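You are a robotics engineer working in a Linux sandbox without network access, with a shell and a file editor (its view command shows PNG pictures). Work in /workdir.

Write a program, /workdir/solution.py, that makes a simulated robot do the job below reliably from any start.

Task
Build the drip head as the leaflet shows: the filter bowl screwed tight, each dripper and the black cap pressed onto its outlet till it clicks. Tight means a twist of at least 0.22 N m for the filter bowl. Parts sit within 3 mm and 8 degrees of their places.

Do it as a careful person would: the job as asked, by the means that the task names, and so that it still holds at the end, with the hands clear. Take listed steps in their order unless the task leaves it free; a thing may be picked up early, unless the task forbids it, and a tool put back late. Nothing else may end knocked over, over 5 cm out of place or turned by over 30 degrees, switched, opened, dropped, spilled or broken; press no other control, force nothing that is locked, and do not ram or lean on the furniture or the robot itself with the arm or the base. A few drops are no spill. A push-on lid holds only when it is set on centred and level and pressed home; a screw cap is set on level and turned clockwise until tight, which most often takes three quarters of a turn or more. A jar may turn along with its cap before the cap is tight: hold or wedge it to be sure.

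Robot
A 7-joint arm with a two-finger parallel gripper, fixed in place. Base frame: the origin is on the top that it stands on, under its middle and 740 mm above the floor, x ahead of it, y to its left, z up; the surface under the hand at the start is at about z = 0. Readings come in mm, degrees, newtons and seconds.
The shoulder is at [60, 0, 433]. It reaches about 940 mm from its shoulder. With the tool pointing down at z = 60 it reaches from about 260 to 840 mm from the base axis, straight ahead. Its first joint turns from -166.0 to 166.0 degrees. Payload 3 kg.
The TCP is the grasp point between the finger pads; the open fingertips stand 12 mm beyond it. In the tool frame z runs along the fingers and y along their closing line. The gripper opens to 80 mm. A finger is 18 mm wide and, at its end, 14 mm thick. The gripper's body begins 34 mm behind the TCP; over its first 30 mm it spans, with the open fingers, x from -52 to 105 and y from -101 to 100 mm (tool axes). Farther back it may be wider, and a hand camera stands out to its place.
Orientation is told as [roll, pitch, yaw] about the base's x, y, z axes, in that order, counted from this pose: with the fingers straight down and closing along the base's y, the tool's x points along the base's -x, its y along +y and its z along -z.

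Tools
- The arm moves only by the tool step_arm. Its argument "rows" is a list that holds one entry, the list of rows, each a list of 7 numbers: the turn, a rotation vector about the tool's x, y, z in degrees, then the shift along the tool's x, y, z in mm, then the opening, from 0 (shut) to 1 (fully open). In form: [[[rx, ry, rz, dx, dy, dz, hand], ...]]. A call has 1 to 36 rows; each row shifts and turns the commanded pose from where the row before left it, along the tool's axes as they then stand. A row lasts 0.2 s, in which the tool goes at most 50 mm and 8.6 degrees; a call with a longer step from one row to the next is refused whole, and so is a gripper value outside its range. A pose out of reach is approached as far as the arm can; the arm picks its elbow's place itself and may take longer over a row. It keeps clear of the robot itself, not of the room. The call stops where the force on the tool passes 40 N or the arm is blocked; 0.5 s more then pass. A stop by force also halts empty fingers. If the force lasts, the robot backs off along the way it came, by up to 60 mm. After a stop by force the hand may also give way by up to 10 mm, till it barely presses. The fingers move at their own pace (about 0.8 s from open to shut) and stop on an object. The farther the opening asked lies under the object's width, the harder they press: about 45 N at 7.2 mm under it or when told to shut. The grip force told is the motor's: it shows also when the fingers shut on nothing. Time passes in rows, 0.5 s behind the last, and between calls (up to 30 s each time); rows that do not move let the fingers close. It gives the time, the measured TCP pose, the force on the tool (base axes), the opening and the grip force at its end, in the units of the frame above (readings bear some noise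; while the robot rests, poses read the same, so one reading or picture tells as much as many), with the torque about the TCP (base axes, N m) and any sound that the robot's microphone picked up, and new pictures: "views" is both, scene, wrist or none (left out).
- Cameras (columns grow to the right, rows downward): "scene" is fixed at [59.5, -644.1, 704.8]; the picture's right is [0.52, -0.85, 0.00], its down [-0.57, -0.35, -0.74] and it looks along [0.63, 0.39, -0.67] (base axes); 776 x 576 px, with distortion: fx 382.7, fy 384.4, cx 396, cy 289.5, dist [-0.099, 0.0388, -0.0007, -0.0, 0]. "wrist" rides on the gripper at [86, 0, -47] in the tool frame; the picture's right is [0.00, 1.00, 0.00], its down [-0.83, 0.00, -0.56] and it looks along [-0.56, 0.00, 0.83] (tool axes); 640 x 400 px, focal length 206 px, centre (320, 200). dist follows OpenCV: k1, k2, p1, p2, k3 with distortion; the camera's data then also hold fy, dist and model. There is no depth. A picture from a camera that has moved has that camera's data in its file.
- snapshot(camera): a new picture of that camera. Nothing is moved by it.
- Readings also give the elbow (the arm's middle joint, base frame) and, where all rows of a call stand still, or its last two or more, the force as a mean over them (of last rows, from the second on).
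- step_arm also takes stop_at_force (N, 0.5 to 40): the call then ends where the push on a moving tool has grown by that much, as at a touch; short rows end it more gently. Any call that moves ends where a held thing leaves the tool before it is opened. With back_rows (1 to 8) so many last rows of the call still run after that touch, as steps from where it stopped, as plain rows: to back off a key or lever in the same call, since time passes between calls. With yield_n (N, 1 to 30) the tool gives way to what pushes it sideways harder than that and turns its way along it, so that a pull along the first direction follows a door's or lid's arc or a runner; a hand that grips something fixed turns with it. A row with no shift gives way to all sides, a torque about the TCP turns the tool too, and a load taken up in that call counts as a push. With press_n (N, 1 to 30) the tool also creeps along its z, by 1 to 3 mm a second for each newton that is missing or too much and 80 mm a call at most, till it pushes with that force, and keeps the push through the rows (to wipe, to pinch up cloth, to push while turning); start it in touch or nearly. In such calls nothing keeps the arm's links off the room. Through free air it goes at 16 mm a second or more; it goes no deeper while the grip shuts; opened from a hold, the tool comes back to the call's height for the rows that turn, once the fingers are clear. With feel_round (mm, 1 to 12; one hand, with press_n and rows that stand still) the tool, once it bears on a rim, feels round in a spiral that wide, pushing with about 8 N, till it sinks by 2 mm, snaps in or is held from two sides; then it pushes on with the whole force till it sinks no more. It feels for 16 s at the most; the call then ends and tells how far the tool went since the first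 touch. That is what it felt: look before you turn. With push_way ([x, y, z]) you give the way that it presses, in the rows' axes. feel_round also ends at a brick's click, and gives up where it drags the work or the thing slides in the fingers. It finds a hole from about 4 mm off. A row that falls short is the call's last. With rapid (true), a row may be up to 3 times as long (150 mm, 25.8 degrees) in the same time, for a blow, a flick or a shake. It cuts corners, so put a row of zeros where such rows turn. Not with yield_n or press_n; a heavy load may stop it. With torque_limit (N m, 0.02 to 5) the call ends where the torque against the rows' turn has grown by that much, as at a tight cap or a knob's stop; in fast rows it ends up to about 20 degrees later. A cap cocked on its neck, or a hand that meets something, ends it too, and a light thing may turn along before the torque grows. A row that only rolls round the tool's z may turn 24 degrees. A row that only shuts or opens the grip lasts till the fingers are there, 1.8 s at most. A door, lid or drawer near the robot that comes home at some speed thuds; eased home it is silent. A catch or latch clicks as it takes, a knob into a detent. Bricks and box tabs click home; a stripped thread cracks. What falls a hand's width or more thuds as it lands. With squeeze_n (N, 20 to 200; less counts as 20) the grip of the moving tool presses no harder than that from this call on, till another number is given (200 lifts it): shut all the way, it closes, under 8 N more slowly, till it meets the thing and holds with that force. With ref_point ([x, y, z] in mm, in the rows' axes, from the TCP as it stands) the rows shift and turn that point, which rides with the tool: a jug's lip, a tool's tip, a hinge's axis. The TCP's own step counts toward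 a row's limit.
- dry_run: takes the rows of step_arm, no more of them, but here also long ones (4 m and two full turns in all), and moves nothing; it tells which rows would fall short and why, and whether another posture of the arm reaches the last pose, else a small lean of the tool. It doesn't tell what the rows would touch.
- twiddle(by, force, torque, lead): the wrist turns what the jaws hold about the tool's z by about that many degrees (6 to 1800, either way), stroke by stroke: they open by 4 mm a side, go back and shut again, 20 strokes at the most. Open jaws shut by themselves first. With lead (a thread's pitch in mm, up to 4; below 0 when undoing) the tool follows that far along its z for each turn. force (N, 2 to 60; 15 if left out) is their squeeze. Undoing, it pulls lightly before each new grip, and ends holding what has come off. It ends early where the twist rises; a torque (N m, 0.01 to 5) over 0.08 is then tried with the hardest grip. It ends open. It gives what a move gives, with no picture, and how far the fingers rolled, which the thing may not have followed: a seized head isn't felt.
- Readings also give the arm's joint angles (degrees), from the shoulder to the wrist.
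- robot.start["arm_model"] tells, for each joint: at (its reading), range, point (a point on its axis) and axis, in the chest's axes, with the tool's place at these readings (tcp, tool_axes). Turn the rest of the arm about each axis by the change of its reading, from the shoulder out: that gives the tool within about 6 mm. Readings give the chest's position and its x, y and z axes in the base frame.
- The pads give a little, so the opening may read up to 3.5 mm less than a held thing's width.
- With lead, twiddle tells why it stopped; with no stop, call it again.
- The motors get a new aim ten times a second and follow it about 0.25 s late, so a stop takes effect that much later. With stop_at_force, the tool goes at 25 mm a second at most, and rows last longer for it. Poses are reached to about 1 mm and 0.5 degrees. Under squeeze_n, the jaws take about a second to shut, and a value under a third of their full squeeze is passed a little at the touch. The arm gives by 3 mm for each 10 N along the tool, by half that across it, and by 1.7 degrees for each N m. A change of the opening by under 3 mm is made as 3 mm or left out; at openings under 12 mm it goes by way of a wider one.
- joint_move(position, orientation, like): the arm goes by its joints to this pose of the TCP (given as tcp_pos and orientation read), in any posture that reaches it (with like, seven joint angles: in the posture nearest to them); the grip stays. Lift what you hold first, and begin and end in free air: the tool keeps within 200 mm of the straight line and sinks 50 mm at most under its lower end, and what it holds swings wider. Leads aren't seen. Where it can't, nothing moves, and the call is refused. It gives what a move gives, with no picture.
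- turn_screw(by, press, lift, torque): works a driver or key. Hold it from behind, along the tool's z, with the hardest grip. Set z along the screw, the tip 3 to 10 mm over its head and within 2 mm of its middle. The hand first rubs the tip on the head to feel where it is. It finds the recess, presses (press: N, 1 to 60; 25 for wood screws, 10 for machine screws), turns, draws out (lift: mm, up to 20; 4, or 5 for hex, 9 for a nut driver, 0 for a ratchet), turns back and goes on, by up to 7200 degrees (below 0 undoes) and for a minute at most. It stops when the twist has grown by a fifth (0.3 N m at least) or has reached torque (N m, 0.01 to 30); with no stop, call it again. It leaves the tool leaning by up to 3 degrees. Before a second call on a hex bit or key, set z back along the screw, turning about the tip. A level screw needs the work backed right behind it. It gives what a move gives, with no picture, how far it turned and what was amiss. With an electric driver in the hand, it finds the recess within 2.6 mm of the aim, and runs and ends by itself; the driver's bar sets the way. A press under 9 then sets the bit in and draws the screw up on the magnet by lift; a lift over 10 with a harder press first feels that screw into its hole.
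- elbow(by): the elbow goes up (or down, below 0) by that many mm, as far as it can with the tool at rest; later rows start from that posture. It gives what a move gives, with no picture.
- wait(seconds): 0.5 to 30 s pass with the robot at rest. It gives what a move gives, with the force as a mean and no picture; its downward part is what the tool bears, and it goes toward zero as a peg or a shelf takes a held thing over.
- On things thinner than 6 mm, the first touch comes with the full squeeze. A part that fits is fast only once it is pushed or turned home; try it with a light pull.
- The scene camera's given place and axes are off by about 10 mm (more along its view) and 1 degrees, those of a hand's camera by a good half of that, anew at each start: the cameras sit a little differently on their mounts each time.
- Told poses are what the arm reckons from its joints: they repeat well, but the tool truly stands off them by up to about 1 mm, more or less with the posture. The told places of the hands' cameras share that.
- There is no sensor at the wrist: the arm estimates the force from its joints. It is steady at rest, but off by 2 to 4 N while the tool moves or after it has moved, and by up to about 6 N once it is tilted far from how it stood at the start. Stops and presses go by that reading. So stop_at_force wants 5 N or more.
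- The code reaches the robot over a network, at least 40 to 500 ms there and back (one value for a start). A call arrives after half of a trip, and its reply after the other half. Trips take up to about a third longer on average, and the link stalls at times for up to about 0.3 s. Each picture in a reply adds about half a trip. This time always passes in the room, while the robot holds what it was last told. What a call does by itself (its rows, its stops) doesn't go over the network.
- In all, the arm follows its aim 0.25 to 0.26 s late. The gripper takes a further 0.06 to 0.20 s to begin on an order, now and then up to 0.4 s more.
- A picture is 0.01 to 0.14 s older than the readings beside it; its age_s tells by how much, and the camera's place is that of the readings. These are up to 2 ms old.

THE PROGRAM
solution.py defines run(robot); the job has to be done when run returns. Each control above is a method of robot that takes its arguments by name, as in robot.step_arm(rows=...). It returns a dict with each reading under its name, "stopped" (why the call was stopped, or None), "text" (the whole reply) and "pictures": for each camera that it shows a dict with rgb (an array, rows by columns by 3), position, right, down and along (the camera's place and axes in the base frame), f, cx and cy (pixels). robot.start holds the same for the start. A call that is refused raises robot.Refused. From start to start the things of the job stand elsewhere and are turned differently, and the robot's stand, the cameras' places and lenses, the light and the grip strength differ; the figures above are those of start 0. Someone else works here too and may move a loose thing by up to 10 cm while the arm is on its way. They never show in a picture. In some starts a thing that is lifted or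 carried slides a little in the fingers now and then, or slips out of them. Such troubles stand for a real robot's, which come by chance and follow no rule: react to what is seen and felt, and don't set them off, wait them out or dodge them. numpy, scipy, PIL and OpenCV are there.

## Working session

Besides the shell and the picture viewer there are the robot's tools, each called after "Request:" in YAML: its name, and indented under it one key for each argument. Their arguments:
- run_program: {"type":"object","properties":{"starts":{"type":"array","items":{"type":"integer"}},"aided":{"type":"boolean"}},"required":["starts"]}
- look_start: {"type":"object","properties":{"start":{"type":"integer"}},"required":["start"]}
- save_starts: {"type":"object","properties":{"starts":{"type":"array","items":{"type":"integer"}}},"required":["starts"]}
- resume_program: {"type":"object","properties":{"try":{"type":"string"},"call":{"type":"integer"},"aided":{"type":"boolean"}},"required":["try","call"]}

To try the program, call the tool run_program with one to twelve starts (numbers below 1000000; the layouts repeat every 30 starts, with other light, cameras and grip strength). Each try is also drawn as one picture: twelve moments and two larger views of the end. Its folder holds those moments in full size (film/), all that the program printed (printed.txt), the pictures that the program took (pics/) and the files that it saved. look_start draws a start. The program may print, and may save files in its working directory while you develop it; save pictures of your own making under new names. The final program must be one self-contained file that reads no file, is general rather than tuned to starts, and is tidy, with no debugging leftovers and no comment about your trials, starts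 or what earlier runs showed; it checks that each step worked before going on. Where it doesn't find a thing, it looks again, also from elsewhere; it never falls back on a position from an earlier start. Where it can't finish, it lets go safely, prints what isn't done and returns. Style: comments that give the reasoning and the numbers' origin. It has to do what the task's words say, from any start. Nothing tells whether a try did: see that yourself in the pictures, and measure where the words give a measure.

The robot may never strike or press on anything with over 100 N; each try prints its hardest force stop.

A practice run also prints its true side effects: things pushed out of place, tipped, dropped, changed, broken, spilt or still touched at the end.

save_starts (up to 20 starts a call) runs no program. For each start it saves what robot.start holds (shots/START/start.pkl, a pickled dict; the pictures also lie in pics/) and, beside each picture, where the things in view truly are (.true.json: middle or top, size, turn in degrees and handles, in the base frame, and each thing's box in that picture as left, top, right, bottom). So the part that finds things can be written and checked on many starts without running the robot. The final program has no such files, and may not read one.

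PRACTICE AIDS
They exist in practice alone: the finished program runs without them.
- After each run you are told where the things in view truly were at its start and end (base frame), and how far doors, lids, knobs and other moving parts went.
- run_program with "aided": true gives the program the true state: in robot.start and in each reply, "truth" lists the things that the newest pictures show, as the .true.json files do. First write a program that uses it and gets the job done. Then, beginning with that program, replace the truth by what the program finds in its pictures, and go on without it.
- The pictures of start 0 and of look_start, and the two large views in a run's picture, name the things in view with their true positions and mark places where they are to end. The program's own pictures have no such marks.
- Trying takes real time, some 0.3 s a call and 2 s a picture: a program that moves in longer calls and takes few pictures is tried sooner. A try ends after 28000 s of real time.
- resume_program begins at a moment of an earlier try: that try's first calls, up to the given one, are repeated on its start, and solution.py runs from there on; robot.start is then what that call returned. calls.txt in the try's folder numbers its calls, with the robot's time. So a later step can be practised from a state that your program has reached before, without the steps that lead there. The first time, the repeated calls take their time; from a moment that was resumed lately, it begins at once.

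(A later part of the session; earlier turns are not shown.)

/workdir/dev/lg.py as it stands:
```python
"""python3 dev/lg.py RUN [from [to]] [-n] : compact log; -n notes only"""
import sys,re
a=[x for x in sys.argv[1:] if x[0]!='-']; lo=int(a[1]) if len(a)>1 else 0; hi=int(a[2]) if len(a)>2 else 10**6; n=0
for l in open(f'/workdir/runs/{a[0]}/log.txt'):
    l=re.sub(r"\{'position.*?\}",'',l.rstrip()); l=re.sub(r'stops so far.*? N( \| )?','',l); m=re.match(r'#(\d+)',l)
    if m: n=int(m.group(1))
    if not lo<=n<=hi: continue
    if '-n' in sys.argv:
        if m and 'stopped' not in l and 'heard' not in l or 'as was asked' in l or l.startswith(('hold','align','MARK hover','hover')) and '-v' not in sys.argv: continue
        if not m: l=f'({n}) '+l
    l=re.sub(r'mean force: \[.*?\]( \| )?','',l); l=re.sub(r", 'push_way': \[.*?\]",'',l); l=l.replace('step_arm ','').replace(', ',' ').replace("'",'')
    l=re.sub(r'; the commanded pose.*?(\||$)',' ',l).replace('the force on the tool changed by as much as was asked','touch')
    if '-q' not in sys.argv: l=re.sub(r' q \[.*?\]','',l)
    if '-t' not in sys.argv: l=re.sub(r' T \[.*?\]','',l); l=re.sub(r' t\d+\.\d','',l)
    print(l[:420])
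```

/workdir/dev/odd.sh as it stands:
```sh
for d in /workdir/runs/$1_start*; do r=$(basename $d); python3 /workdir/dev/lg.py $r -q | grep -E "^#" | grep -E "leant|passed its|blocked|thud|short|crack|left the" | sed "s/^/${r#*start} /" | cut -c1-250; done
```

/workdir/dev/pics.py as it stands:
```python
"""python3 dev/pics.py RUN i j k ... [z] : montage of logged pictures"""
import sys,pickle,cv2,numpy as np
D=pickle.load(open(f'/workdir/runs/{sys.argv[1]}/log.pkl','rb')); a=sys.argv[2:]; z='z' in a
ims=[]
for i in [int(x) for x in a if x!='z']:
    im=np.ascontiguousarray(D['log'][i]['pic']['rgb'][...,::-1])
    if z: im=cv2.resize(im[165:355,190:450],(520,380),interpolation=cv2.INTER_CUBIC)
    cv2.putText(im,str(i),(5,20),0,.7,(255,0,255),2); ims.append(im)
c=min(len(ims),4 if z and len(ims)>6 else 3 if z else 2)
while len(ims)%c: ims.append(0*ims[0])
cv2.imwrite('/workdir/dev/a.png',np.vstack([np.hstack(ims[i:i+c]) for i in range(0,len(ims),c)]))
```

Request:
run_program:
  starts: [83,84,85,86,87,88,89,90,91,92,93,94]

```text
start 83: the program ran to its end; ended at 902 s after 547 calls; force stops 4, the hardest at 684 N; side effects: none; picture: runs/051_start83/film.png
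truly, at the start (base frame, mm): filter screen middle [702.0, -21.0, 31.0], turned -136.0 degrees; rubber gasket middle [775.0, -1.0, 12.0], turned 92.0 degrees; filter bowl middle [772.0, 360.0, 27.0], turned -11.0 degrees; blue dripper middle [735.0, 241.0, 10.0], turned 177.0 degrees; red dripper middle [563.0, -11.0, 10.0], turned 112.0 degrees; blanking cap middle [672.0, 304.0, 10.0], turned 19.0 degrees; yellow dripper middle [671.0, 116.0, 10.0], turned -157.0 degrees; red dripper middle [665.0, 343.0, 10.0], turned 6.0 degrees; green dripper middle [810.0, 132.0, 10.0], turned 16.0 degrees
truly, at the end (base frame, mm): filter screen middle [702.0, -21.0, 31.0], turned -136.0 degrees; rubber gasket middle [579.0, 135.0, 42.0], turned -74.0 degrees; filter bowl middle [772.0, 360.0, 27.0], turned -11.0 degrees; blue dripper middle [735.0, 241.0, 10.0], turned 177.0 degrees; red dripper middle [563.0, -11.0, 10.0], turned 112.0 degrees; blanking cap middle [672.0, 304.0, 10.0], turned 19.0 degrees; yellow dripper middle [671.0, 116.0, 10.0], turned -157.0 degrees; red dripper middle [665.0, 343.0, 10.0], turned 6.0 degrees; green dripper middle [810.0, 132.0, 10.0], turned 16.0 degrees; leaflet middle [392.0, 225.0, 133.0], turned 95.0 degrees
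T: the gasket does not lie flat round the neck
T: the gasket part is not in the grip
T: the gasket part slipped out
T: a move ended early: the held thing left the tool
FAIL the gasket part slipped out
calls 547 clock 901.9 cpu 177

start 84: the program ran to its end; ended at 755 s after 519 calls; force stops 1, the hardest at 40 N; side effects: none; picture: runs/051_start84/film.png
truly, at the start (base frame, mm): filter screen middle [640.0, 334.0, 31.0], turned -59.0 degrees; rubber gasket middle [757.0, 43.0, 12.0], turned 97.0 degrees; filter bowl middle [729.0, 119.0, 27.0], turned -42.0 degrees; blue dripper middle [743.0, 369.0, 10.0], turned 113.0 degrees; red dripper middle [675.0, 421.0, 10.0], turned 79.0 degrees; blanking cap middle [648.0, 275.0, 10.0], turned 115.0 degrees; yellow dripper middle [543.0, 516.0, 10.0], turned 20.0 degrees; red dripper middle [594.0, 419.0, 10.0], turned -144.0 degrees; green dripper middle [678.0, 544.0, 10.0], turned 160.0 degrees; leaflet middle [277.0, 773.0, 133.0], turned 97.0 degrees; leaflet middle [393.0, 260.0, 133.0], turned 101.0 degrees; long axle sleeve middle [624.0, 592.0, 19.0], turned 97.0 degrees; short collar middle [616.0, 656.0, 6.0], turned 97.0 degrees
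truly, at the end (base frame, mm): blue dripper middle [543.0, 240.0, 51.0], turned 61.0 degrees; red dripper middle [539.0, 278.0, 51.0], turned 72.0 degrees; blanking cap middle [535.0, 316.0, 46.0], turned 123.0 degrees; yellow dripper middle [530.0, 353.0, 51.0], turned 62.0 degrees; red dripper middle [526.0, 391.0, 51.0], turned 60.0 degrees; green dripper middle [521.0, 429.0, 51.0], turned 92.0 degrees; leaflet middle [393.0, 260.0, 133.0], turned 101.0 degrees; long axle sleeve middle [624.0, 592.0, 19.0], turned 97.0 degrees; short collar middle [616.0, 656.0, 6.0], turned 97.0 degrees; nylon sheave middle [696.0, 615.0, 8.0], turned 97.0 degrees; short collar middle [610.0, 711.0, 6.0], turned 97.0 degrees; nylon sheave middle [686.0, 705.0, 8.0], turned 97.0 degrees; leaflet middle [277.0, 773.0, 133.0], turned 97.0 degrees; cap nut middle [680.0, 800.0, 11.0], turned 97.0 degrees
DONE
calls 519 clock 754.8 cpu 31

start 85: the program ran to its end; ended at 988 s after 668 calls; force stops 0; side effects: none; picture: runs/051_start85/film.png
truly, at the start (base frame, mm): filter screen middle [177.0, 569.0, 31.0], turned -110.0 degrees; rubber gasket middle [590.0, 527.0, 12.0], turned 139.0 degrees; filter bowl middle [515.0, 427.0, 27.0], turned 123.0 degrees; blue dripper middle [246.0, 665.0, 10.0], turned 126.0 degrees; red dripper middle [396.0, 754.0, 10.0], turned -151.0 degrees; blanking cap middle [350.0, 619.0, 10.0], turned -50.0 degrees; yellow dripper middle [519.0, 558.0, 10.0], turned -99.0 degrees; red dripper middle [48.0, 754.0, 10.0], turned -141.0 degrees; green dripper middle [253.0, 767.0, 10.0], turned -108.0 degrees; leaflet middle [191.0, 353.0, 133.0], turned 139.0 degrees
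truly, at the end (base frame, mm): rubber gasket middle [357.0, 476.0, 38.0], turned 143.0 degrees; filter bowl middle [356.0, 475.0, 75.0], turned -23.0 degrees; blue dripper middle [300.0, 525.0, 51.0], turned -101.0 degrees; red dripper middle [271.0, 550.0, 51.0], turned -45.0 degrees; blanking cap middle [243.0, 575.0, 46.0], turned -32.0 degrees; yellow dripper middle [214.0, 600.0, 51.0], turned -88.0 degrees; red dripper middle [185.0, 625.0, 51.0], turned -174.0 degrees; green dripper middle [157.0, 650.0, 51.0], turned -32.0 degrees; long axle sleeve middle [123.0, 839.0, 19.0], turned 139.0 degrees; short collar middle [74.0, 882.0, 6.0], turned 139.0 degrees; nylon sheave middle [161.0, 905.0, 8.0], turned 139.0 degrees; leaflet middle [191.0, 353.0, 133.0], turned 139.0 degrees; short collar middle [32.0, 918.0, 6.0], turned 139.0 degrees; nylon sheave middle [93.0, 964.0, 8.0], turned 139.0 degrees; leaflet middle [-256.0, 740.0, 133.0], turned 139.0 degrees; cap nut middle [25.0, 1031.0, 11.0], turned 139.0 degrees
T: the black part has moved
T: a move ended early: the held thing left the tool
DONE
calls 668 clock 987.9 cpu 40

start 86: the program ran to its end; ended at 1072 s after 568 calls; force stops 0; side effects: none; picture: runs/051_start86/film.png
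truly, at the start (base frame, mm): filter screen middle [714.0, -95.0, 31.0], turned -123.0 degrees; rubber gasket middle [800.0, -61.0, 12.0], turned 96.0 degrees; filter bowl middle [644.0, 327.0, 27.0], turned -34.0 degrees; blue dripper middle [665.0, 213.0, 10.0], turned 109.0 degrees; red dripper middle [743.0, -157.0, 10.0], turned 143.0 degrees; blanking cap middle [745.0, 294.0, 10.0], turned 14.0 degrees; yellow dripper middle [697.0, 426.0, 10.0], turned 77.0 degrees; red dripper middle [730.0, 354.0, 10.0], turned -162.0 degrees; green dripper middle [791.0, 413.0, 10.0], turned 40.0 degrees; leaflet middle [391.0, 58.0, 133.0], turned 82.0 degrees
truly, at the end (base frame, mm): rubber gasket middle [595.0, 63.0, 38.0], turned 102.0 degrees; filter bowl middle [595.0, 62.0, 75.0], turned -81.0 degrees; blue dripper middle [586.0, 136.0, 51.0], turned 83.0 degrees; red dripper middle [569.0, 287.0, 51.0], turned -138.0 degrees; blanking cap middle [578.0, 212.0, 46.0], turned 20.0 degrees; yellow dripper middle [574.0, 250.0, 51.0], turned 35.0 degrees; red dripper middle [582.0, 174.0, 51.0], turned 76.0 degrees; green dripper middle [565.0, 325.0, 51.0], turned -9.0 degrees; long axle sleeve middle [668.0, 488.0, 19.0], turned 96.0 degrees; short collar middle [661.0, 552.0, 6.0], turned 96.0 degrees; nylon sheave middle [741.0, 511.0, 8.0], turned 96.0 degrees; leaflet middle [391.0, 58.0, 133.0], turned 82.0 degrees; short collar middle [654.0, 607.0, 6.0], turned 96.0 degrees; nylon sheave middle [731.0, 600.0, 8.0], turned 96.0 degrees; leaflet middle [322.0, 670.0, 133.0], turned 96.0 degrees; cap nut middle [725.0, 695.0, 11.0], turned 96.0 degrees
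DONE
calls 568 clock 1071.3 cpu 33

start 87: the program ran to its end; ended at 875 s after 561 calls; force stops 0; side effects: none; picture: runs/051_start87/film.png
truly, at the start (base frame, mm): filter screen middle [749.0, 94.0, 31.0], turned -169.0 degrees; rubber gasket middle [790.0, -10.0, 12.0], turned 90.0 degrees; filter bowl middle [748.0, 305.0, 27.0], turned 84.0 degrees; blue dripper middle [704.0, 148.0, 10.0], turned 82.0 degrees; red dripper middle [757.0, 153.0, 10.0], turned -34.0 degrees; blanking cap middle [667.0, -7.0, 10.0], turned -97.0 degrees; yellow dripper middle [704.0, 378.0, 10.0], turned -169.0 degrees; red dripper middle [810.0, 228.0, 10.0], turned -87.0 degrees; green dripper middle [825.0, 93.0, 10.0], turned 112.0 degrees; leaflet middle [394.0, 149.0, 133.0], turned 83.0 degrees
truly, at the end (base frame, mm): rubber gasket middle [602.0, 137.0, 38.0], turned 91.0 degrees; filter bowl middle [601.0, 136.0, 75.0], turned -98.0 degrees; blue dripper middle [601.0, 211.0, 51.0], turned -60.0 degrees; red dripper middle [600.0, 363.0, 51.0], turned -174.0 degrees; blanking cap middle [600.0, 287.0, 46.0], turned -97.0 degrees; yellow dripper middle [600.0, 325.0, 51.0], turned -80.0 degrees; red dripper middle [600.0, 249.0, 51.0], turned -54.0 degrees; green dripper middle [599.0, 401.0, 51.0], turned 50.0 degrees; long axle sleeve middle [719.0, 552.0, 19.0], turned 90.0 degrees; short collar middle [718.0, 617.0, 6.0], turned 90.0 degrees; nylon sheave middle [794.0, 568.0, 8.0], turned 90.0 degrees; leaflet middle [394.0, 149.0, 133.0], turned 83.0 degrees
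T: a move ended early: the held thing left the tool
DONE
calls 561 clock 875.3 cpu 38

start 88: the program ran to its end; ended at 822 s after 537 calls; force stops 1, the hardest at 40 N; side effects: none; picture: runs/051_start88/film.png
truly, at the start (base frame, mm): filter screen middle [608.0, -242.0, 31.0], turned 168.0 degrees; rubber gasket middle [730.0, -203.0, 12.0], turned 85.0 degrees; filter bowl middle [674.0, 113.0, 27.0], turned 124.0 degrees; blue dripper middle [664.0, 4.0, 10.0], turned -102.0 degrees; red dripper middle [628.0, -66.0, 10.0], turned 120.0 degrees; blanking cap middle [613.0, -135.0, 10.0], turned -51.0 degrees; yellow dripper middle [796.0, 295.0, 10.0], turned 122.0 degrees; red dripper middle [798.0, -66.0, 10.0], turned 154.0 degrees; green dripper middle [764.0, 91.0, 10.0], turned 59.0 degrees; leaflet middle [391.0, 30.0, 133.0], turned 96.0 degrees
truly, at the end (base frame, mm): rubber gasket middle [553.0, -43.0, 38.0], turned 81.0 degrees; filter bowl middle [552.0, -43.0, 75.0], turned -84.0 degrees; blue dripper middle [558.0, 32.0, 51.0], turned -78.0 degrees; red dripper middle [562.0, 70.0, 51.0], turned 91.0 degrees; blanking cap middle [565.0, 107.0, 46.0], turned -56.0 degrees; yellow dripper middle [568.0, 145.0, 51.0], turned 163.0 degrees; red dripper middle [571.0, 183.0, 51.0], turned 85.0 degrees; green dripper middle [574.0, 221.0, 51.0], turned 46.0 degrees; long axle sleeve middle [706.0, 361.0, 19.0], turned 85.0 degrees; leaflet middle [391.0, 30.0, 133.0], turned 96.0 degrees; nylon sheave middle [782.0, 369.0, 8.0], turned 85.0 degrees; nylon sheave middle [789.0, 459.0, 8.0], turned 85.0 degrees; leaflet middle [402.0, 607.0, 133.0], turned 85.0 degrees
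DONE
calls 537 clock 821.8 cpu 34

start 89: the program ran to its end; ended at 769 s after 521 calls; force stops 0; side effects: none; picture: runs/051_start89/film.png
truly, at the start (base frame, mm): filter screen middle [533.0, 445.0, 31.0], turned 60.0 degrees; rubber gasket middle [602.0, 482.0, 12.0], turned 135.0 degrees; filter bowl middle [410.0, 711.0, 27.0], turned -128.0 degrees; blue dripper middle [258.0, 717.0, 10.0], turned -30.0 degrees; red dripper middle [490.0, 652.0, 10.0], turned 115.0 degrees; blanking cap middle [402.0, 491.0, 10.0], turned -57.0 degrees; yellow dripper middle [469.0, 476.0, 10.0], turned -150.0 degrees; red dripper middle [349.0, 603.0, 10.0], turned -7.0 degrees; green dripper middle [369.0, 550.0, 10.0], turned 134.0 degrees; leaflet middle [216.0, 354.0, 133.0], turned 135.0 degrees; long axle sleeve middle [156.0, 829.0, 19.0], turned 135.0 degrees
truly, at the end (base frame, mm): rubber gasket middle [365.0, 450.0, 38.0], turned 99.0 degrees; filter bowl middle [365.0, 450.0, 75.0], turned -14.0 degrees; blue dripper middle [312.0, 504.0, 51.0], turned -102.0 degrees; red dripper middle [204.0, 611.0, 51.0], turned -21.0 degrees; blanking cap middle [258.0, 557.0, 46.0], turned -13.0 degrees; yellow dripper middle [231.0, 584.0, 51.0], turned -97.0 degrees; red dripper middle [285.0, 530.0, 51.0], turned -45.0 degrees; green dripper middle [177.0, 638.0, 51.0], turned 105.0 degrees; leaflet middle [216.0, 354.0, 133.0], turned 135.0 degrees; leaflet middle [-228.0, 756.0, 133.0], turned 135.0 degrees
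DONE
calls 521 clock 769.0 cpu 34

start 90: the program ran to its end; ended at 758 s after 506 calls; force stops 0; side effects: none; picture: runs/051_start90/film.png
truly, at the start (base frame, mm): filter screen middle [728.0, 28.0, 31.0], turned -7.0 degrees; rubber gasket middle [788.0, -72.0, 12.0], turned 91.0 degrees; filter bowl middle [752.0, 288.0, 27.0], turned 120.0 degrees; blue dripper middle [720.0, 133.0, 10.0], turned 67.0 degrees; red dripper middle [679.0, 197.0, 10.0], turned -121.0 degrees; blanking cap middle [799.0, 381.0, 10.0], turned 111.0 degrees; yellow dripper middle [711.0, 443.0, 10.0], turned 57.0 degrees; red dripper middle [771.0, 77.0, 10.0], turned 82.0 degrees; green dripper middle [824.0, -137.0, 10.0], turned -51.0 degrees; leaflet middle [376.0, 698.0, 133.0], turned 91.0 degrees; ignition lead boot middle [168.0, 638.0, 7.0], turned 91.0 degrees; ignition lead boot middle [178.0, 208.0, 7.0], turned 91.0 degrees; ignition lead boot middle [166.0, 698.0, 7.0], turned 91.0 degrees
truly, at the end (base frame, mm): rubber gasket middle [596.0, 68.0, 38.0], turned 97.0 degrees; filter bowl middle [595.0, 69.0, 75.0], turned -82.0 degrees; red dripper middle [592.0, 182.0, 51.0], turned -59.0 degrees; blanking cap middle [591.0, 220.0, 46.0], turned -52.0 degrees; yellow dripper middle [590.0, 258.0, 51.0], turned -3.0 degrees; red dripper middle [589.0, 296.0, 51.0], turned -53.0 degrees; green dripper middle [588.0, 334.0, 51.0], turned -58.0 degrees; long axle sleeve middle [705.0, 487.0, 19.0], turned 91.0 degrees; short collar middle [703.0, 551.0, 6.0], turned 91.0 degrees; nylon sheave middle [779.0, 503.0, 8.0], turned 91.0 degrees; leaflet middle [384.0, 80.0, 133.0], turned 75.0 degrees; short collar middle [702.0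, 606.0, 6.0], turned 91.0 degrees; nylon sheave middle [777.0, 593.0, 8.0], turned 91.0 degrees; leaflet middle [376.0, 698.0, 133.0], turned 91.0 degrees; cap nut middle [780.0, 688.0, 11.0], turned 91.0 degrees; cap nut middle [719.0, 717.0, 11.0], turned 91.0 degrees
DONE
calls 506 clock 757.9 cpu 33

start 91: the program ran to its end; ended at 862 s after 548 calls; force stops 0; side effects: none; picture: runs/051_start91/film.png
truly, at the start (base frame, mm): filter screen middle [671.0, -36.0, 31.0], turned -95.0 degrees; rubber gasket middle [731.0, -1.0, 12.0], turned 95.0 degrees; filter bowl middle [548.0, 29.0, 27.0], turned 175.0 degrees; blue dripper middle [696.0, 348.0, 10.0], turned 151.0 degrees; red dripper middle [742.0, 109.0, 10.0], turned 161.0 degrees; blanking cap middle [641.0, 233.0, 10.0], turned -173.0 degrees; yellow dripper middle [732.0, 435.0, 10.0], turned -132.0 degrees; red dripper middle [646.0, 432.0, 10.0], turned -134.0 degrees; green dripper middle [625.0, 164.0, 10.0], turned 106.0 degrees; leaflet middle [354.0, 214.0, 133.0], turned 102.0 degrees
truly, at the end (base frame, mm): rubber gasket middle [529.0, 126.0, 38.0], turned 85.0 degrees; filter bowl middle [528.0, 125.0, 75.0], turned 174.0 degrees; blue dripper middle [521.0, 200.0, 51.0], turned -22.0 degrees; red dripper middle [518.0, 238.0, 51.0], turned 32.0 degrees; blanking cap middle [514.0, 275.0, 46.0], turned 177.0 degrees; yellow dripper middle [510.0, 313.0, 51.0], turned 136.0 degrees; red dripper middle [507.0, 351.0, 51.0], turned 57.0 degrees; green dripper middle [503.0, 389.0, 51.0], turned 71.0 degrees; leaflet middle [354.0, 214.0, 133.0], turned 102.0 degrees; long axle sleeve middle [608.0, 550.0, 19.0], turned 95.0 degrees; short collar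 middle [602.0, 614.0, 6.0], turned 95.0 degrees; nylon sheave middle [681.0, 572.0, 8.0], turned 95.0 degrees; short collar middle [597.0, 669.0, 6.0], turned 95.0 degrees; nylon sheave middle [673.0, 661.0, 8.0], turned 95.0 degrees; leaflet middle [265.0, 738.0, 133.0], turned 95.0 degrees; cap nut middle [669.0, 756.0, 11.0], turned 95.0 degrees
DONE
calls 548 clock 861.5 cpu 36

start 92: the program ran to its end; ended at 857 s after 564 calls; force stops 0; side effects: none; picture: runs/051_start92/film.png
truly, at the start (base frame, mm): filter screen middle [686.0, 80.0, 31.0], turned 118.0 degrees; rubber gasket middle [836.0, -84.0, 12.0], turned 94.0 degrees; filter bowl middle [685.0, -44.0, 27.0], turned -1.0 degrees; blue dripper middle [709.0, 319.0, 10.0], turned 10.0 degrees; red dripper middle [775.0, 147.0, 10.0], turned 131.0 degrees; blanking cap middle [836.0, 69.0, 10.0], turned 98.0 degrees; yellow dripper middle [827.0, 133.0, 10.0], turned 119.0 degrees; red dripper middle [765.0, 278.0, 10.0], turned 16.0 degrees; green dripper middle [826.0, -12.0, 10.0], turned -73.0 degrees; leaflet middle [426.0, 86.0, 133.0], turned 74.0 degrees
truly, at the end (base frame, mm): filter bowl middle [636.0, 48.0, 75.0], turned -68.0 degrees; blue dripper middle [631.0, 122.0, 51.0], turned -65.0 degrees; red dripper middle [629.0, 160.0, 51.0], turned -146.0 degrees; blanking cap middle [626.0, 198.0, 46.0], turned 132.0 degrees; yellow dripper middle [624.0, 236.0, 51.0], turned -68.0 degrees; red dripper middle [621.0, 274.0, 51.0], turned -55.0 degrees; green dripper middle [618.0, 312.0, 51.0], turned -111.0 degrees; leaflet middle [426.0, 86.0, 133.0], turned 74.0 degrees; leaflet middle [390.0, 667.0, 133.0], turned 94.0 degrees
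T: the red part has moved
DONE
calls 564 clock 856.9 cpu 38

start 93: the program ran to its end; ended at 904 s after 571 calls; force stops 0; side effects: none; picture: runs/051_start93/film.png
truly, at the start (base frame, mm): filter screen middle [680.0, 97.0, 31.0], turned -60.0 degrees; rubber gasket middle [747.0, -171.0, 12.0], turned 87.0 degrees; filter bowl middle [568.0, -175.0, 27.0], turned -4.0 degrees; blue dripper middle [677.0, -85.0, 10.0], turned -103.0 degrees; red dripper middle [626.0, 61.0, 10.0], turned 24.0 degrees; blanking cap middle [600.0, 338.0, 10.0], turned -17.0 degrees; yellow dripper middle [806.0, -91.0, 10.0], turned 84.0 degrees; red dripper middle [591.0, -92.0, 10.0], turned -26.0 degrees; green dripper middle [771.0, -244.0, 10.0], turned 42.0 degrees
truly, at the end (base frame, mm): rubber gasket middle [566.0, -16.0, 38.0], turned 83.0 degrees; filter bowl middle [565.0, -16.0, 75.0], turned -72.0 degrees; blue dripper middle [569.0, 59.0, 51.0], turned 127.0 degrees; red dripper middle [571.0, 96.0, 51.0], turned 66.0 degrees; blanking cap middle [573.0, 134.0, 46.0], turned -21.0 degrees; yellow dripper middle [575.0, 172.0, 51.0], turned 77.0 degrees; red dripper middle [577.0, 210.0, 51.0], turned -91.0 degrees; green dripper middle [579.0, 248.0, 51.0], turned 22.0 degrees; leaflet middle [381.0, 146.0, 133.0], turned 79.0 degrees; long axle sleeve middle [707.0, 392.0, 19.0], turned 87.0 degrees; nylon sheave middle [783.0, 403.0, 8.0], turned 87.0 degrees; leaflet middle [395.0, 629.0, 133.0], turned 87.0 degrees
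T: the blue part has moved
DONE
calls 571 clock 903.6 cpu 41

start 94: the program ran to its end; ended at 911 s after 501 calls; force stops 0; side effects: none; picture: runs/051_start94/film.png
truly, at the start (base frame, mm): filter screen middle [739.0, 163.0, 31.0], turned 13.0 degrees; rubber gasket middle [693.0, -110.0, 12.0], turned 87.0 degrees; filter bowl middle [688.0, -13.0, 27.0], turned 47.0 degrees; blue dripper middle [699.0, 212.0, 10.0], turned -41.0 degrees; red dripper middle [692.0, -167.0, 10.0], turned -51.0 degrees; blanking cap middle [528.0, 375.0, 10.0], turned -138.0 degrees; yellow dripper middle [568.0, 31.0, 10.0], turned -23.0 degrees; red dripper middle [585.0, 89.0, 10.0], turned 158.0 degrees; green dripper middle [529.0, -98.0, 10.0], turned -176.0 degrees; leaflet middle [341.0, 53.0, 133.0], turned 92.0 degrees
truly, at the end (base frame, mm): rubber gasket middle [512.0, 45.0, 38.0], turned 80.0 degrees; filter bowl middle [511.0, 45.0, 75.0], turned -148.0 degrees; red dripper middle [523.0, 272.0, 51.0], turned -92.0 degrees; blanking cap middle [519.0, 196.0, 46.0], turned -143.0 degrees; yellow dripper middle [521.0, 234.0, 51.0], turned 81.0 degrees; red dripper middle [517.0, 158.0, 51.0], turned 55.0 degrees; green dripper middle [525.0, 310.0, 51.0], turned -142.0 degrees; long axle sleeve middle [653.0, 453.0, 19.0], turned 87.0 degrees; nylon sheave middle [728.0, 464.0, 8.0], turned 87.0 degrees; leaflet middle [341.0, 53.0, 133.0], turned 92.0 degrees; nylon sheave middle [733.0, 554.0, 8.0], turned 87.0 degrees; leaflet middle [341.0, 690.0, 133.0], turned 87.0 degrees; cap nut middle [685.0, 682.0, 11.0], turned 87.0 degrees
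T: the yellow part is not in the grip
DONE
calls 501 clock 910.9 cpu 34
```

```bash
cd /workdir; bash dev/odd.sh 051; grep -n -v "^#" runs/051_start83/log.txt | cut -c1-150 | head -70
```

```text
83 #65 1  [579.9 135.2 52.5] [1.5 0.3 -178.0] F [2.1 -1.2 -1.5] gap 55.9 0.0 q [16 42 -2 123 -2 14 -165] stopped in row 1: the force on the tool passed its limit at 684 N (the readings are from after the stop) 
83 #266 4  [577.9 134.7 66.0] [0.1 0.1 -133.0] F [1.2 -1.1 -0.3] gap 50.2 0.1 q [-2 42 12 124 -28 18 -192] stopped in row 4: the held thing left the tool 
83 #314 4  [579.3 134.3 47.0] [-0.6 0.1 -102.8] F [-0.3 -1.3 0.0] gap 61.6 18.3 q [25 44 -8 122 22 16 101] stopped in row 4: the force on the tool passed its limit at 41 N (the readings are from after the stop) 
83 #315 joint_move   [579.2 132.9 60.2] [0.1 0.1 -102.6] F [-6.1 0.5 7.4] gap 43.3 4.4 q [24 42 -7 124 18 16 104] stopped: the held thing left the tool 
83 #316 3  [578.6 132.6 99.8] [0.1 0.3 -102.4] F [1.3 -2.1 0.6] gap 26.2 0.0 q [28 36 -11 126 20 20 102] stopped in row 3: the held thing left the tool 
83 #356 4  [580.0 136.8 64.5] [0.0 0.0 107.8] F [0.8 -0.2 -1.4] gap 49.4 0.0 q [14 40 1 124 -2 15 -92] stopped in row 4: the held thing left the tool 
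83 #397 4  [578.7 136.3 48.6] [0.7 -0.1 127.3] F [0.7 -0.5 -3.2] gap 60.8 18.3 q [16 43 -1 123 1 15 -113] stopped in row 4: the force on the tool passed its limit at 44 N (the readings are from after the stop) 
83 #398 joint_move   [579.2 137.1 60.6] [0.2 0.1 127.1] F [-1.0 -1.0 1.6] gap 44.5 0.1 q [16 41 -1 124 1 15 -113] stopped: the held thing left the tool 
83 #439 4  [579.1 134.8 47.6] [-0.1 0.0 -131.5] F [3.4 -3.8 -1.1] gap 61.9 18.8 q [-1 44 12 122 -30 17 -193] stopped in row 4: the force on the tool passed its limit at 41 N (the readings are from after the stop) 
83 #440 joint_move   [579.7 134.1 59.4] [-0.2 0.1 -131.4] F [-0.8 -1.8 0.0] gap 45.2 0.0 q [0 42 11 123 -26 17 -196] stopped: the held thing left the tool 
83 #462 4  [579.1 135.6 68.5] [0.0 0.1 137.2] F [1.3 -1.3 -0.4] gap 38.4 0.0 q [13 40 1 125 -3 16 -120] stopped in row 4: the held thing left the tool 
83 #503 4  [579.7 136.3 69.0] [0.1 0.2 128.0] F [1.0 -0.5 -1.1] gap 49.0 0.0 q [16 40 -1 124 2 16 -114] stopped in row 4: the held thing left the tool 
83 #544 4  [578.9 135.9 68.0] [0.1 0.0 129.2] F [2.9 -2.3 -3.0] gap 44.8 0.0 q [13 40 1 124 -3 16 -113] stopped in row 4: the held thing left the tool 
84 #202 1 {squeeze_n: 35.0} [552.0 165.8 98.3] [-0.2 0.1 58.8] F [-1.0 -1.1 0.1] gap 50.4 37.6 q [16 34 2 130 -5 16 -36] stopped in row 1: the force on the tool passed its limit at 40 N (the readings are from after the stop) 
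85 #520 joint_move   [225.6 628.9 95.1] [-0.1 -0.4 2.5] F [0.3 0.7 0.0] gap 0.0 21.8 q [74 48 1 100 -2 32 74] stopped: the held thing left the tool 
87 #457 joint_move   [676.1 -5.0 43.7] [0.0 0.1 5.0] F [-0.7 0.5 -0.4] gap 0.0 26.7 q [2 51 -2 105 4 24 -8] stopped: the held thing left the tool 
88 #220 1 {squeeze_n: 35.0} [552.3 -43.0 98.0] [-0.1 0.0 95.6] F [1.3 -1.4 3.6] gap 50.5 19.6 q [-12 32 5 135 -11 14 -92] stopped in row 1: the force on the tool passed its limit at 40 N (the readings are from after the stop) 
34:bowl(773.7,358.6,27.2|-11 m0.95 c1.00) gasket(776.1,-2.1,12.0|up m0.75 c0.90) blue(731.7,240.9,10.0|-5 m0.80 c0.94) green(815.9,133.2,10.0|-163 m0.
35:MARK step0 call 33
42:PLAN gasket(776.4,-1.6,12.0|up m0.73 c1.00) [776.4 -1.6 23.7 -180.0 0.0] 0.0 [579.2 135.5 66.8 182.4 0.0] 29 mount
47:hover gasket(776.4,-1.6,12.0|up m0.73 c1.00) gasket(774.2,-1.8,12.0|up m1.00 c0.00) 0.74 1.0
60:hold [-0.3  1.  13.2] [-0.  0. -1.] -> [ 0.1 -0.1 11.8] [-0.  0. -1.] 0.64
61:align [-1.3  0.6  0.3] [-1.6 -0.4 -9.2  0.  -0. ]
64:hold [ 0.1 -0.1 11.8] [-0.  0. -1.] -> [ 0.8 -0.2 11.3] [-0.  0. -1.] 0.6
65:align [-1.1  0.1  0.3] [-0.2 -1.  -0.2  0.  -0. ]
67:MARK hover_gasket_0 call 58
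77:gasket proud -1.0 0.08
84:gasket proud -2.2 0.08
95:gasket proud -2.3 0.0
106:gasket proud -2.5 0.12
114:gasket proud -2.5 0.16
115:TROUBLE the gasket does not lie flat round the neck
128:ASKEW gasket(604.2,110.9,31.3|150 m0.81 c1.00) [-0.78  0.45 -0.44]
150:ASKEW gasket(604.3,111.2,31.5|150 m0.83 c1.00) [-0.77  0.45 -0.44]
151:PLAN gasket(604.3,111.2,31.5|150 m0.83 c1.00) [589.2 104.4 57.2 114.3 15.0] 22.0 [693.2 197.0 52.3 -85.5 15.0] 81 shift
155:hover gasket(604.3,111.2,31.5|150 m0.83 c1.00) gasket(603.9,111.6,31.5|151 m1.00 c0.00) 0.81 0.94
160:TROUBLE the gasket part is not in the grip
171:ASKEW gasket(617.6,112.6,21.7|down m0.82 c1.00) [-0.64  0.41 -0.65]
193:ASKEW gasket(617.6,112.2,22.4|down m0.83 c1.00) [-0.65  0.41 -0.64]
194:PLAN gasket(617.6,112.2,22.4|down m0.83 c1.00) [626.7 135.3 34.4 158.5 0.0] 22.0 [685.2 219.1 35.5 160.0 0.0] 69 shift
198:hover gasket(617.6,112.2,22.4|down m0.83 c1.00) gasket(617.4,112.0,22.4|down m1.00 c0.00) 0.82 0.99
213:PLAN gasket(661.8,201.0,2.0|up m0.84 c1.00) [661.8 201.0 14.0 -180.0 0.0] 0.0 [579.2 135.5 66.8 182.4 0.0] 5 mount
217:hover gasket(661.8,201.0,2.0|up m0.84 c1.00) gasket(660.5,200.7,2.0|up m1.00 c0.00) 0.79 1.0
228:hold [-0.2 -1.  14.4] [ 0.003  0.    -1.   ] -> [ 0.4 -0.6 13.4] [ 0.003  0.    -1.   ] 0.64
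229:align [-1.1  0.3  0. ] [-1.8  1.1 -8.7  0.  -0. ]
232:hold [ 0.4 -0.6 13.4] [ 0.003  0.    -1.   ] -> [ 0.7 -0.1 12.5] [ 0.003  0.    -1.   ] 0.64
233:align [-1.3 -0.   0.2] [-0.2 -1.1 -0.8  0.   0.1]
235:MARK hover_gasket_0 call 204
245:gasket proud 1.6 0.78
252:gasket proud 1.6 0.76
262:gasket proud 1.6 0.75
272:gasket proud 1.6 0.71
282:gasket proud 1.7 0.72
283:TROUBLE the gasket does not lie flat round the neck
297:ASKEW gasket(578.5,135.2,39.5|up m0.71 c1.00) [-0. -0.  1.]
298:PLAN gasket(578.5,135.2,39.5|up m0.71 c1.00) [578.5 135.2 45.8 -133.2 0.0] 70.0 [676.7 195.7 14.6 -160.0 0.0] 113 shift
302:hover gasket(578.5,135.2,39.5|up m0.71 c1.00) gasket(578.4,134.4,39.5|up m1.00 c0.00) 0.91 0.59
307:TROUBLE the gasket part slipped out
323:ASKEW gasket(579.1,135.1,40.7|up m0.70 c1.00) [-0.02  0.    1.  ]
348:ASKEW gasket(579.0,134.9,40.0|up m0.70 c1.00) [0.01 0.   1.  ]
349:PLAN gasket(579.0,134.9,40.0|up m0.70 c1.00) [579.0 134.9 46.3 -103.0 0.0] 70.0 [676.7 195.7 14.6 -160.0 0.0] 112 shift
355:hover gasket(579.0,134.9,40.0|up m0.70 c1.00) gasket(579.2,134.3,40.0|up m1.00 c0.00) 0.87 0.57
361:TROUBLE a move ended early: the held thing left the tool; the commanded pose is now the measured one
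374:ASKEW gasket(580.0,135.3,40.0|down m0.72 c1.00) [-0.05  0.01 -1.  ]
397:ASKEW gasket(579.4,134.7,39.7|up m0.71 c1.00) [ 0.02 -0.04  1.  ]
398:PLAN gasket(579.4,134.7,39.7|up m0.71 c1.00) [579.4 134.7 46.0 107.9 0.0] 70.0 [676.7 195.7 14.6 -180.0 0.0] 110 shift
402:hover gasket(579.4,134.7,39.7|up m0.71 c1.00) gasket(579.6,136.5,39.7|up m1.00 c0.00) 0.93 0.58
407:TROUBLE the gasket part slipped out
420:ASKEW gasket(579.9,135.6,40.0|down m0.71 c1.00) [-0.01 -0.04 -1.  ]
443:ASKEW gasket(579.3,135.2,40.3|up m0.73 c1.00) [-0.   -0.05  1.  ]
444:PLAN gasket(579.3,135.2,40.3|up m0.73 c1.00) [579.3 135.2 46.6 127.8 0.0] 70.0 [676.7 195.7 14.6 -180.0 0.0] 108 shift
448:hover gasket(579.3,135.2,40.3|up m0.73 c1.00) gasket(579.4,136.3,40.3|up m1.00 c0.00) 0.91 0.59
454:TROUBLE a move ended early: the held thing left the tool; the commanded pose is now the measured one
467:ASKEW gasket(579.5,135.7,41.2|down m0.72 c1.00) [-0.04 -0.08 -1.  ]
490:ASKEW gasket(578.9,135.2,41.2|up m0.74 c1.00) [ 0.05 -0.02  1.  ]
491:PLAN gasket(578.9,135.2,41.2|up m0.74 c1.00) [578.9 135.2 47.5 -131.6 0.0] 70.0 [676.7 195.7 14.6 -160.0 0.0] 108 shift
495:hover gasket(578.9,135.2,41.2|up m0.74 c1.00) gasket(578.7,135.0,41.2|up m1.00 c0.00) 0.92 0.63
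501:TROUBLE a move ended early: the held thing left the tool; the commanded pose is now the measured one
517:ASKEW gasket(579.7,135.3,42.8|down m0.75 c1.00) [-0.02 -0.01 -1.  ]
518:PLAN gasket(579.7,135.3,42.8|down m0.75 c1.00) [579.7 135.3 49.1 137.2 0.0] 70.0 [676.7 195.7 14.6 -180.0 0.0] 111 shift
522:hover gasket(579.7,135.3,42.8|down m0.75 c1.00) gasket(579.4,135.6,42.8|down m1.00 c0.00) 0.88 0.59
527:TROUBLE the gasket part slipped out
540:ASKEW gasket(579.3,135.6,41.1|down m0.73 c1.00) [-0.07 -0.06 -1.  ]
563:ASKEW gasket(579.2,135.3,42.2|down m0.75 c1.00) [-0.05 -0.01 -1.  ]
564:PLAN gasket(579.2,135.3,42.2|down m0.75 c1.00) [579.2 135.3 48.5 128.0 0.0] 70.0 [676.7 195.7 14.6 -180.0 0.0] 108 shift
568:hover gasket(579.2,135.3,42.2|down m0.75 c1.00) gasket(579.6,136.0,42.2|down m1.00 c0.00) 0.94 0.61
573:TROUBLE the gasket part slipped out
```

```bash
cd /workdir; python3 dev/lg.py 051_start83 40 72 | cut -c1-230; echo; python3 dev/lg.py 051_start83 200 218 | cut -c1-230; python3 dev/pics.py 051_start83 42 55 57 67 203 213 z
```

```text
#40 1  [799.6 -2.2 123.1] [-0.2 0.1 -0.1] F [0.1 -0.7 -1.0] gap 0.0 21.8 
#41 joint_move   [787.9 -2.3 95.8] [0.1 0.3 89.8] F [-0.2 -0.6 1.0] gap 0.0 22.2
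#42 joint_move   [776.2 -1.1 68.3] [0.2 0.0 -179.9] F [1.5 -0.1 0.2] gap 0.0 21.7
#43 snap 17
hover gasket(776.4,-1.6,12.0|up m0.73 c1.00) gasket(774.2,-1.8,12.0|up m1.00 c0.00) 0.74 1.0
#44 3  [774.6 -1.7 55.9] [0.2 0.0 180.0] F [0.7 -0.8 1.1] gap 0.0 22.1 
#45 9 {stop_at_force: 10.0} [774.5 -1.0 23.1] [0.2 0.0 180.0] F [-0.2 -1.3 -0.3] gap 0.0 22.0
#46 1 {squeeze_n: 45.0} [774.5 -0.8 23.2] [0.2 0.0 180.0] F [0.0 -1.0 0.1] gap 13.3 0.1 
#47 4  [774.0 -1.4 42.4] [0.2 0.0 180.0] F [2.2 -1.4 -1.1] gap 13.3 0.1
#48 joint_move   [741.8 21.5 51.7] [0.4 -0.8 179.9] F [1.5 -1.3 -1.2] gap 13.7 0.1
#49 joint_move   [709.4 45.4 60.3] [0.7 -1.2 -179.6] F [1.1 -2.0 -0.2] gap 13.7 0.0
#50 joint_move   [677.2 67.9 69.2] [0.6 -1.2 -179.6] F [0.2 0.0 -0.7] gap 13.7 0.1
#51 joint_move   [644.7 91.2 77.2] [0.7 -1.2 -179.2] F [1.3 -0.3 0.4] gap 13.7 0.0
#52 joint_move   [611.6 113.9 85.7] [0.2 -0.7 -178.5] F [-0.2 -0.8 -0.2] gap 13.7 0.0
#53 joint_move   [579.9 136.8 93.9] [0.1 0.3 -177.7] F [1.5 -1.5 -1.3] gap 13.7 0.1
#54 joint_move   [579.3 136.4 74.4] [-0.1 0.0 -177.6] F [1.5 -0.4 0.6] gap 13.7 0.0
#55 snap 18
hold [-0.3  1.  13.2] [-0.  0. -1.] -> [ 0.1 -0.1 11.8] [-0.  0. -1.] 0.64
align [-1.3  0.6  0.3] [-1.6 -0.4 -9.2  0.  -0. ]
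#56 3  [577.5 136.5 64.9] [0.0 0.0 -177.6] F [1.7 -0.2 -0.5] gap 13.7 0.1 
#57 snap 19
hold [ 0.1 -0.1 11.8] [-0.  0. -1.] -> [ 0.8 -0.2 11.3] [-0.  0. -1.] 0.6
align [-1.1  0.1  0.3] [-0.2 -1.  -0.2  0.  -0. ]
#58 3  [577.4 135.1 65.1] [0.0 0.0 -177.6] F [1.8 -0.4 -0.1] gap 13.7 0.0 
MARK hover_gasket_0 call 58
#59 6 {stop_at_force: 5.0} [577.7 135.2 64.4] [0.0 0.0 -177.6] F [1.3 -0.2 -0.1] gap 13.7 0.1 stopped in row 3: touch 
#60 1  [577.8 135.2 64.4] [0.0 0.0 -177.6] F [1.6 -0.1 -0.2] gap 3.0 0.1 
#61 2  [577.4 135.1 71.9] [0.0 0.0 -177.6] F [0.9 -0.7 -0.6] gap 3.0 0.0
#62 1  [577.5 135.2 71.9] [0.0 0.0 -177.6] F [0.9 -0.8 -0.6] gap 47.9 0.0 
#63 joint_move   [578.2 135.6 69.3] [0.0 0.0 -177.7] F [1.0 -1.1 -0.9] gap 47.9 0.0
#64 33 {stop_at_force: 25.0} [578.5 135.6 51.5] [0.9 0.0 -177.8] F [-5.5 -1.4 17.2] gap 47.9 0.0 
#65 1  [579.9 135.2 52.5] [1.5 0.3 -178.0] F [2.1 -1.2 -1.5] gap 55.9 0.0 stopped in row 1: the force on the tool passed its limit at 684 N (the readings are from after the stop) 
#66 3  [581.3 135.3 80.0] [1.2 0.5 -178.0] F [1.8 1.0 0.3] gap 52.8 0.0 
#67 snap 20
gasket proud -1.0 0.08
#68 1  [581.3 135.3 80.0] [1.2 0.5 -178.0] F [1.8 1.0 0.1] gap 47.9 0.0 
#69 joint_move   [577.9 135.5 68.9] [0.3 -0.1 -177.5] F [0.7 1.1 0.7] gap 47.9 0.1 
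#70 35 {stop_at_force: 32.0} [579.0 136.1 50.3] [0.0 0.2 -177.4] F [-2.1 -4.0 16.8] gap 47.5 0.1 
#71 1  [579.0 136.1 50.3] [0.0 0.2 -177.4] F [2.3 -0.8 0.0] gap 52.8 0.1 
#72 3  [577.9 136.0 76.7] [0.0 0.3 -177.4] F [-0.4 -0.2 -1.9] gap 52.8 0.1 

#200 joint_move   [579.5 134.1 75.2] [0.1 0.2 -177.7] F [2.1 -0.7 0.2] gap 13.3 0.1 
#201 snap 58
hold [-0.2 -1.  14.4] [ 0.003  0.    -1.   ] -> [ 0.4 -0.6 13.4] [ 0.003  0.    -1.   ] 0.64
align [-1.1  0.3  0. ] [-1.8  1.1 -8.7  0.  -0. ]
#202 3  [577.4 136.5 66.7] [0.1 0.1 -177.7] F [2.8 -0.9 0.6] gap 13.3 0.0 
#203 snap 59
hold [ 0.4 -0.6 13.4] [ 0.003  0.    -1.   ] -> [ 0.7 -0.1 12.5] [ 0.003  0.    -1.   ] 0.64
align [-1.3 -0.   0.2] [-0.2 -1.1 -0.8  0.   0.1]
#204 3  [577.2 134.9 65.7] [0.1 0.1 -177.7] F [2.1 -0.9 0.9] gap 13.3 0.1 
MARK hover_gasket_0 call 204
#205 7 {stop_at_force: 5.0} [577.3 134.9 64.3] [0.1 0.1 -177.7] F [1.8 -0.4 1.6] gap 13.3 0.0 stopped in row 6: touch 
#206 1  [577.3 134.9 64.2] [0.1 0.1 -177.7] F [2.0 -0.2 1.2] gap 2.7 0.0 
#207 2  [577.0 134.6 71.4] [0.1 0.1 -177.7] F [1.9 -0.6 0.4] gap 2.7 0.1 
#208 1  [577.0 134.6 71.3] [0.1 0.1 -177.7] F [1.9 -0.7 0.4] gap 47.9 0.0 
#209 joint_move   [577.8 135.4 69.4] [0.1 0.1 -177.7] F [1.3 0.2 1.5] gap 47.9 0.1 
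#210 33 {stop_at_force: 25.0} [578.5 135.6 54.1] [0.0 0.4 -177.7] F [-4.2 -4.0 22.7] gap 47.9 0.0 
#211 1  [578.4 135.5 54.2] [0.0 0.3 -177.7] F [1.8 -0.8 0.1] gap 52.8 0.1 
#212 3  [577.5 135.4 79.5] [0.0 0.4 -177.7] F [1.5 0.0 -0.8] gap 52.8 0.1 
#213 snap 60
gasket proud 1.6 0.78
#214 1  [577.6 135.5 79.3] [0.3 -0.1 -177.7] F [1.6 -0.1 -0.5] gap 47.9 0.0 
#215 joint_move   [578.4 135.7 69.8] [0.3 -0.1 -177.7] F [1.2 -0.9 0.3] gap 47.9 0.0 
#216 35 {stop_at_force: 32.0} [578.0 135.8 54.1] [0.1 0.0 -177.6] F [1.6 -2.4 0.7] gap 47.9 0.1 stopped in row 34: touch 
#217 1  [578.0 135.7 54.1] [0.1 0.0 -177.6] F [2.1 -2.2 -0.4] gap 52.8 0.1 
#218 3  [577.8 136.0 79.1] [0.0 0.0 -177.6] F [0.5 -0.5 0.5] gap 52.8 0.0 Traceback (most recent call last):
  File "/workdir/dev/pics.py", line 6, in <module>
    im=np.ascontiguousarray(D['log'][i]['pic']['rgb'][...,::-1])
                            ~~~~~~~~^^^
IndexError: list index out of range
```

```bash
cd /workdir; python3 dev/pics.py 051_start83 17 18 19 20 59 60 z; grep -n "SPREAD" src/*.py | cut -c1-190; for d in runs/051_start* runs/046_start*; do echo $(basename $d) $(grep -E "^(hold|align|gasket proud)" $d/log.txt | awk '/gasket proud/{print; exit} {print}' | tail -3 | sed 's/.*-> //; s/\] \[.*\] /] /; s/align//' | cut -c1-40) $(grep -m1 "force': 5.0" $d/log.txt | cut -d' ' -f7-9,13-17,21-22,32-35); done
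```

```text
src/e_plan.py:5:SPREAD = 17.0       # the opening that is asked of the jaws inside the gasket
src/e_plan.py:172:            room = np.min([bench.room(grasps[these], opening, part) for opening in {gap, gap or SPREAD}], axis=0)
src/g_job.py:190:        self.arm.grip(0.0 if move.gap else SPREAD, squeeze_n=20.0 if gently else 45.0)
051_start83 [ 0.8 -0.2 11.3] 0.6 [-1.1 0.1 0.3] [-0.2 -1. -0.2 0. - gasket proud -1.0 0.08 [577.7, 135.2, 64.4] F [1.3, -0.2, -0.1] T gap 13.7 stopped in row 3:
051_start84 [ 0.7 0.4 13.2] 0.65 [-1. 0.4 -0.1] [ 0.8 0.1 -0. 0. gasket proud 0.0 0.81 [550.7, 165.2, 62.5] F [-0.4, 0.9, 1.1] T gap 13.8 stopped in row 6:
051_start85 [ 0.3 0.1 13.4] 0.65 [-0.8 -0.5 -0. ] [ 0.6 -0.1 -0.8 0. - gasket proud -0.2 0.78 [354.9, 474.8, 62.5] F [-0.8, -0.6, 1.8] T gap 13.7 stopped in row 6:
051_start86 [ 0.5 -0.1 12.6] 0.62 [-1.4 0.7 0. ] [ 0.1 0.2 0.2 0. - gasket proud 0.0 0.84 [592.6, 62.7, 62.8] F [0.1, -0.2, 1.1] T gap 13.8 stopped in row 6:
051_start87 [-0.4 0.2 13.9] 0.61 [-1.1 0.1 -0.1] [-0.3 0.3 0. 0. - gasket proud -0.5 0.81 [600.9, 136.6, 62.0] F [0.4, 0.4, 3.6] T gap 13.7
051_start88 [ 0.9 -0.1 13.4] 0.65 [-1.4 0.6 -0.2] [ 0.3 -0.1 -0.2 0. - gasket proud -0.7 0.79 [550.6, -42.5, 62.0] F [0.4, 0.2, 1.9] T gap 13.9 stopped in row 6:
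051_start89 [-0.5 -0.5 13. ] 0.61 [-1.1 -0.5 -0.1] [-0.3 -0.2 -0.8 0. - gasket proud -0.2 0.79 [363.2, 449.7, 62.3] F [1.4, 1.4, 0.5] T gap 14.2 stopped in row 7:
051_start90 [ 0.4 -0.1 13.1] 0.62 [-1.2 0.9 -0. ] [0.6 0.5 0. 0. 0.1] gasket proud -0.3 0.76 [593.6, 69.6, 62.5] F [1.0, -0.3, -0.1] T gap 14.0 stopped in row 6:
051_start91 [-0.1 0. 13.6] 0.64 [ 0.1 -0.4 -0.2] [-0.1 0.1 0.6 0. - gasket proud -0.6 0.7 [528.0, 125.5, 62.3] F [0.8, 0.9, 1.3] T gap 13.9 stopped in row 7:
051_start92 [-0.5 0.2 13. ] 0.64 [-1.4 0.6 -0.3] [-0. 0.1 -0.2 0. - gasket proud -0.3 0.82 [635.2, 47.9, 62.6] F [1.0, -1.3, -0.2] T gap 14.0 stopped in row 4:
051_start93 [ 0.6 -0.4 13.4] 0.65 [-1. 0.6 0. ] [ 0.7 0. -0.4 0. - gasket proud 0.0 0.77 [563.2, -15.8, 62.5] F [-1.1, -1.4, 3.1] T gap 13.5 stopped in row 6:
051_start94 [ 0.9 -0.2 12.5] 0.58 [-0.5 0.1 0.5] [ 0.2 0.2 -0.3 0. - gasket proud 0.1 0.76 [510.2, 45.9, 62.7] F [1.6, 0.0, 0.6] T gap 13.8 stopped in row 5:
046_start60 [ 0.5 0.1 13.1] 0.62 [-0.6 0.1 -0.2] [ 0.3 -0.1 -1.1 0. - gasket proud 0.2 0.77 [593.6, 69.1, 62.5] F [-0.7, -0.3, -0.9] T gap 14.1 stopped in row 5:
046_start61 [-0.8 -0. 14.1] 0.59 [ 1.3 -0. -0.2] [ 1.1 0.6 -0.1 0. gasket proud -0.4 0.68 [528.9, 125.9, 62.4] F [1.3, 0.3, 0.2] T gap 13.6 stopped in row 6:
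046_start62 [ 0.2 0.2 13.3] 0.64 [-0.5 0.2 -0.1] [ 0.4 -0.2 -0.4 0. - gasket proud -0.3 0.77 [635.6, 47.7, 62.4] F [-1.1, -0.2, 2.0] T gap 13.5 stopped in row 6:
046_start63 [ 0.3 -0. 13.2] 0.64 [-1. 0.6 -0.1] [-0.1 0.6 0.3 0. - gasket proud -0.4 0.8 [564.2, -16.0, 62.3] F [0.5, 1.2, 1.4] T gap 14.1 stopped in row 7:
046_start64 [ 0.5 0. 12.4] 0.61 [-0.4 0. 0.2] [-0.1 0.3 0.3 0. - gasket proud -0.4 0.74 [509.9, 46.4, 62.1] F [-0.1, 0.2, 0.3] T gap 14.1 stopped in row 6:
046_start65 [ 0.8 -0. 13.1] 0.65 [-1.1 -0.7 0.1] [-0.2 -0.1 0.2 0. - gasket proud -0.2 0.83 [361.8, 511.2, 62.7] F [-0.9, -2.1, -0.5] T gap 13.5 stopped in row 7:
046_start66 [ 0.4 -0. 13.2] 0.65 [-0.3 0.2 0.1] [ 0.5 -0.3 -0.2 0. - gasket proud -0.4 0.79 [624.8, 94.5, 62.2] F [-1.6, 1.7, 1.0] T gap 13.3 stopped in row 6:
046_start67 [ 0.3 -0.3 13.2] 0.62 [-0.8 0.4 -0.1] [-0.1 -0.1 -0.5 0. - gasket proud -0.3 0.83 [567.6, -35.3, 62.3] F [-0.4, 1.5, -1.2] T gap 13.3 stopped in row 6:
046_start68 [-0.1 -0.2 13.6] 0.62 [-1. -0.1 -0.3] [ 0.6 0.3 0. 0. - gasket proud -0.3 0.82 [551.2, 107.3, 62.2] F [-0.8, -0.3, 1.4] T gap 13.5 stopped in row 7:
046_start69 [ 0.7 0.2 12.9] 0.58 [-0.7 0. -0.1] [-0.3 -0.4 -0.9 0. - gasket proud -0.6 0.76 [579.8, 12.9, 61.9] F [-0.8, 0.3, 1.9] T gap 13.4 stopped in row 6:
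046_start70 [ 0.6 0.3 13. ] 0.64 [-1.4 0.3 0. ] [-0. 0.3 -0.7 0. gasket proud -0.3 0.82 [605.8, 99.0, 62.4] F [0.1, -1.0, 0.6] T gap 14.1 stopped in row 6:
046_start71 [ 0.4 -0.2 13.9] 0.59 [-0.9 -0.5 -0.2] [ 0. -0.3 0.1 0. gasket proud -0.6 0.79 [407.2, 417.4, 62.3] F [-0.8, 0.2, 1.5] T gap 13.9 stopped in row 6:
```

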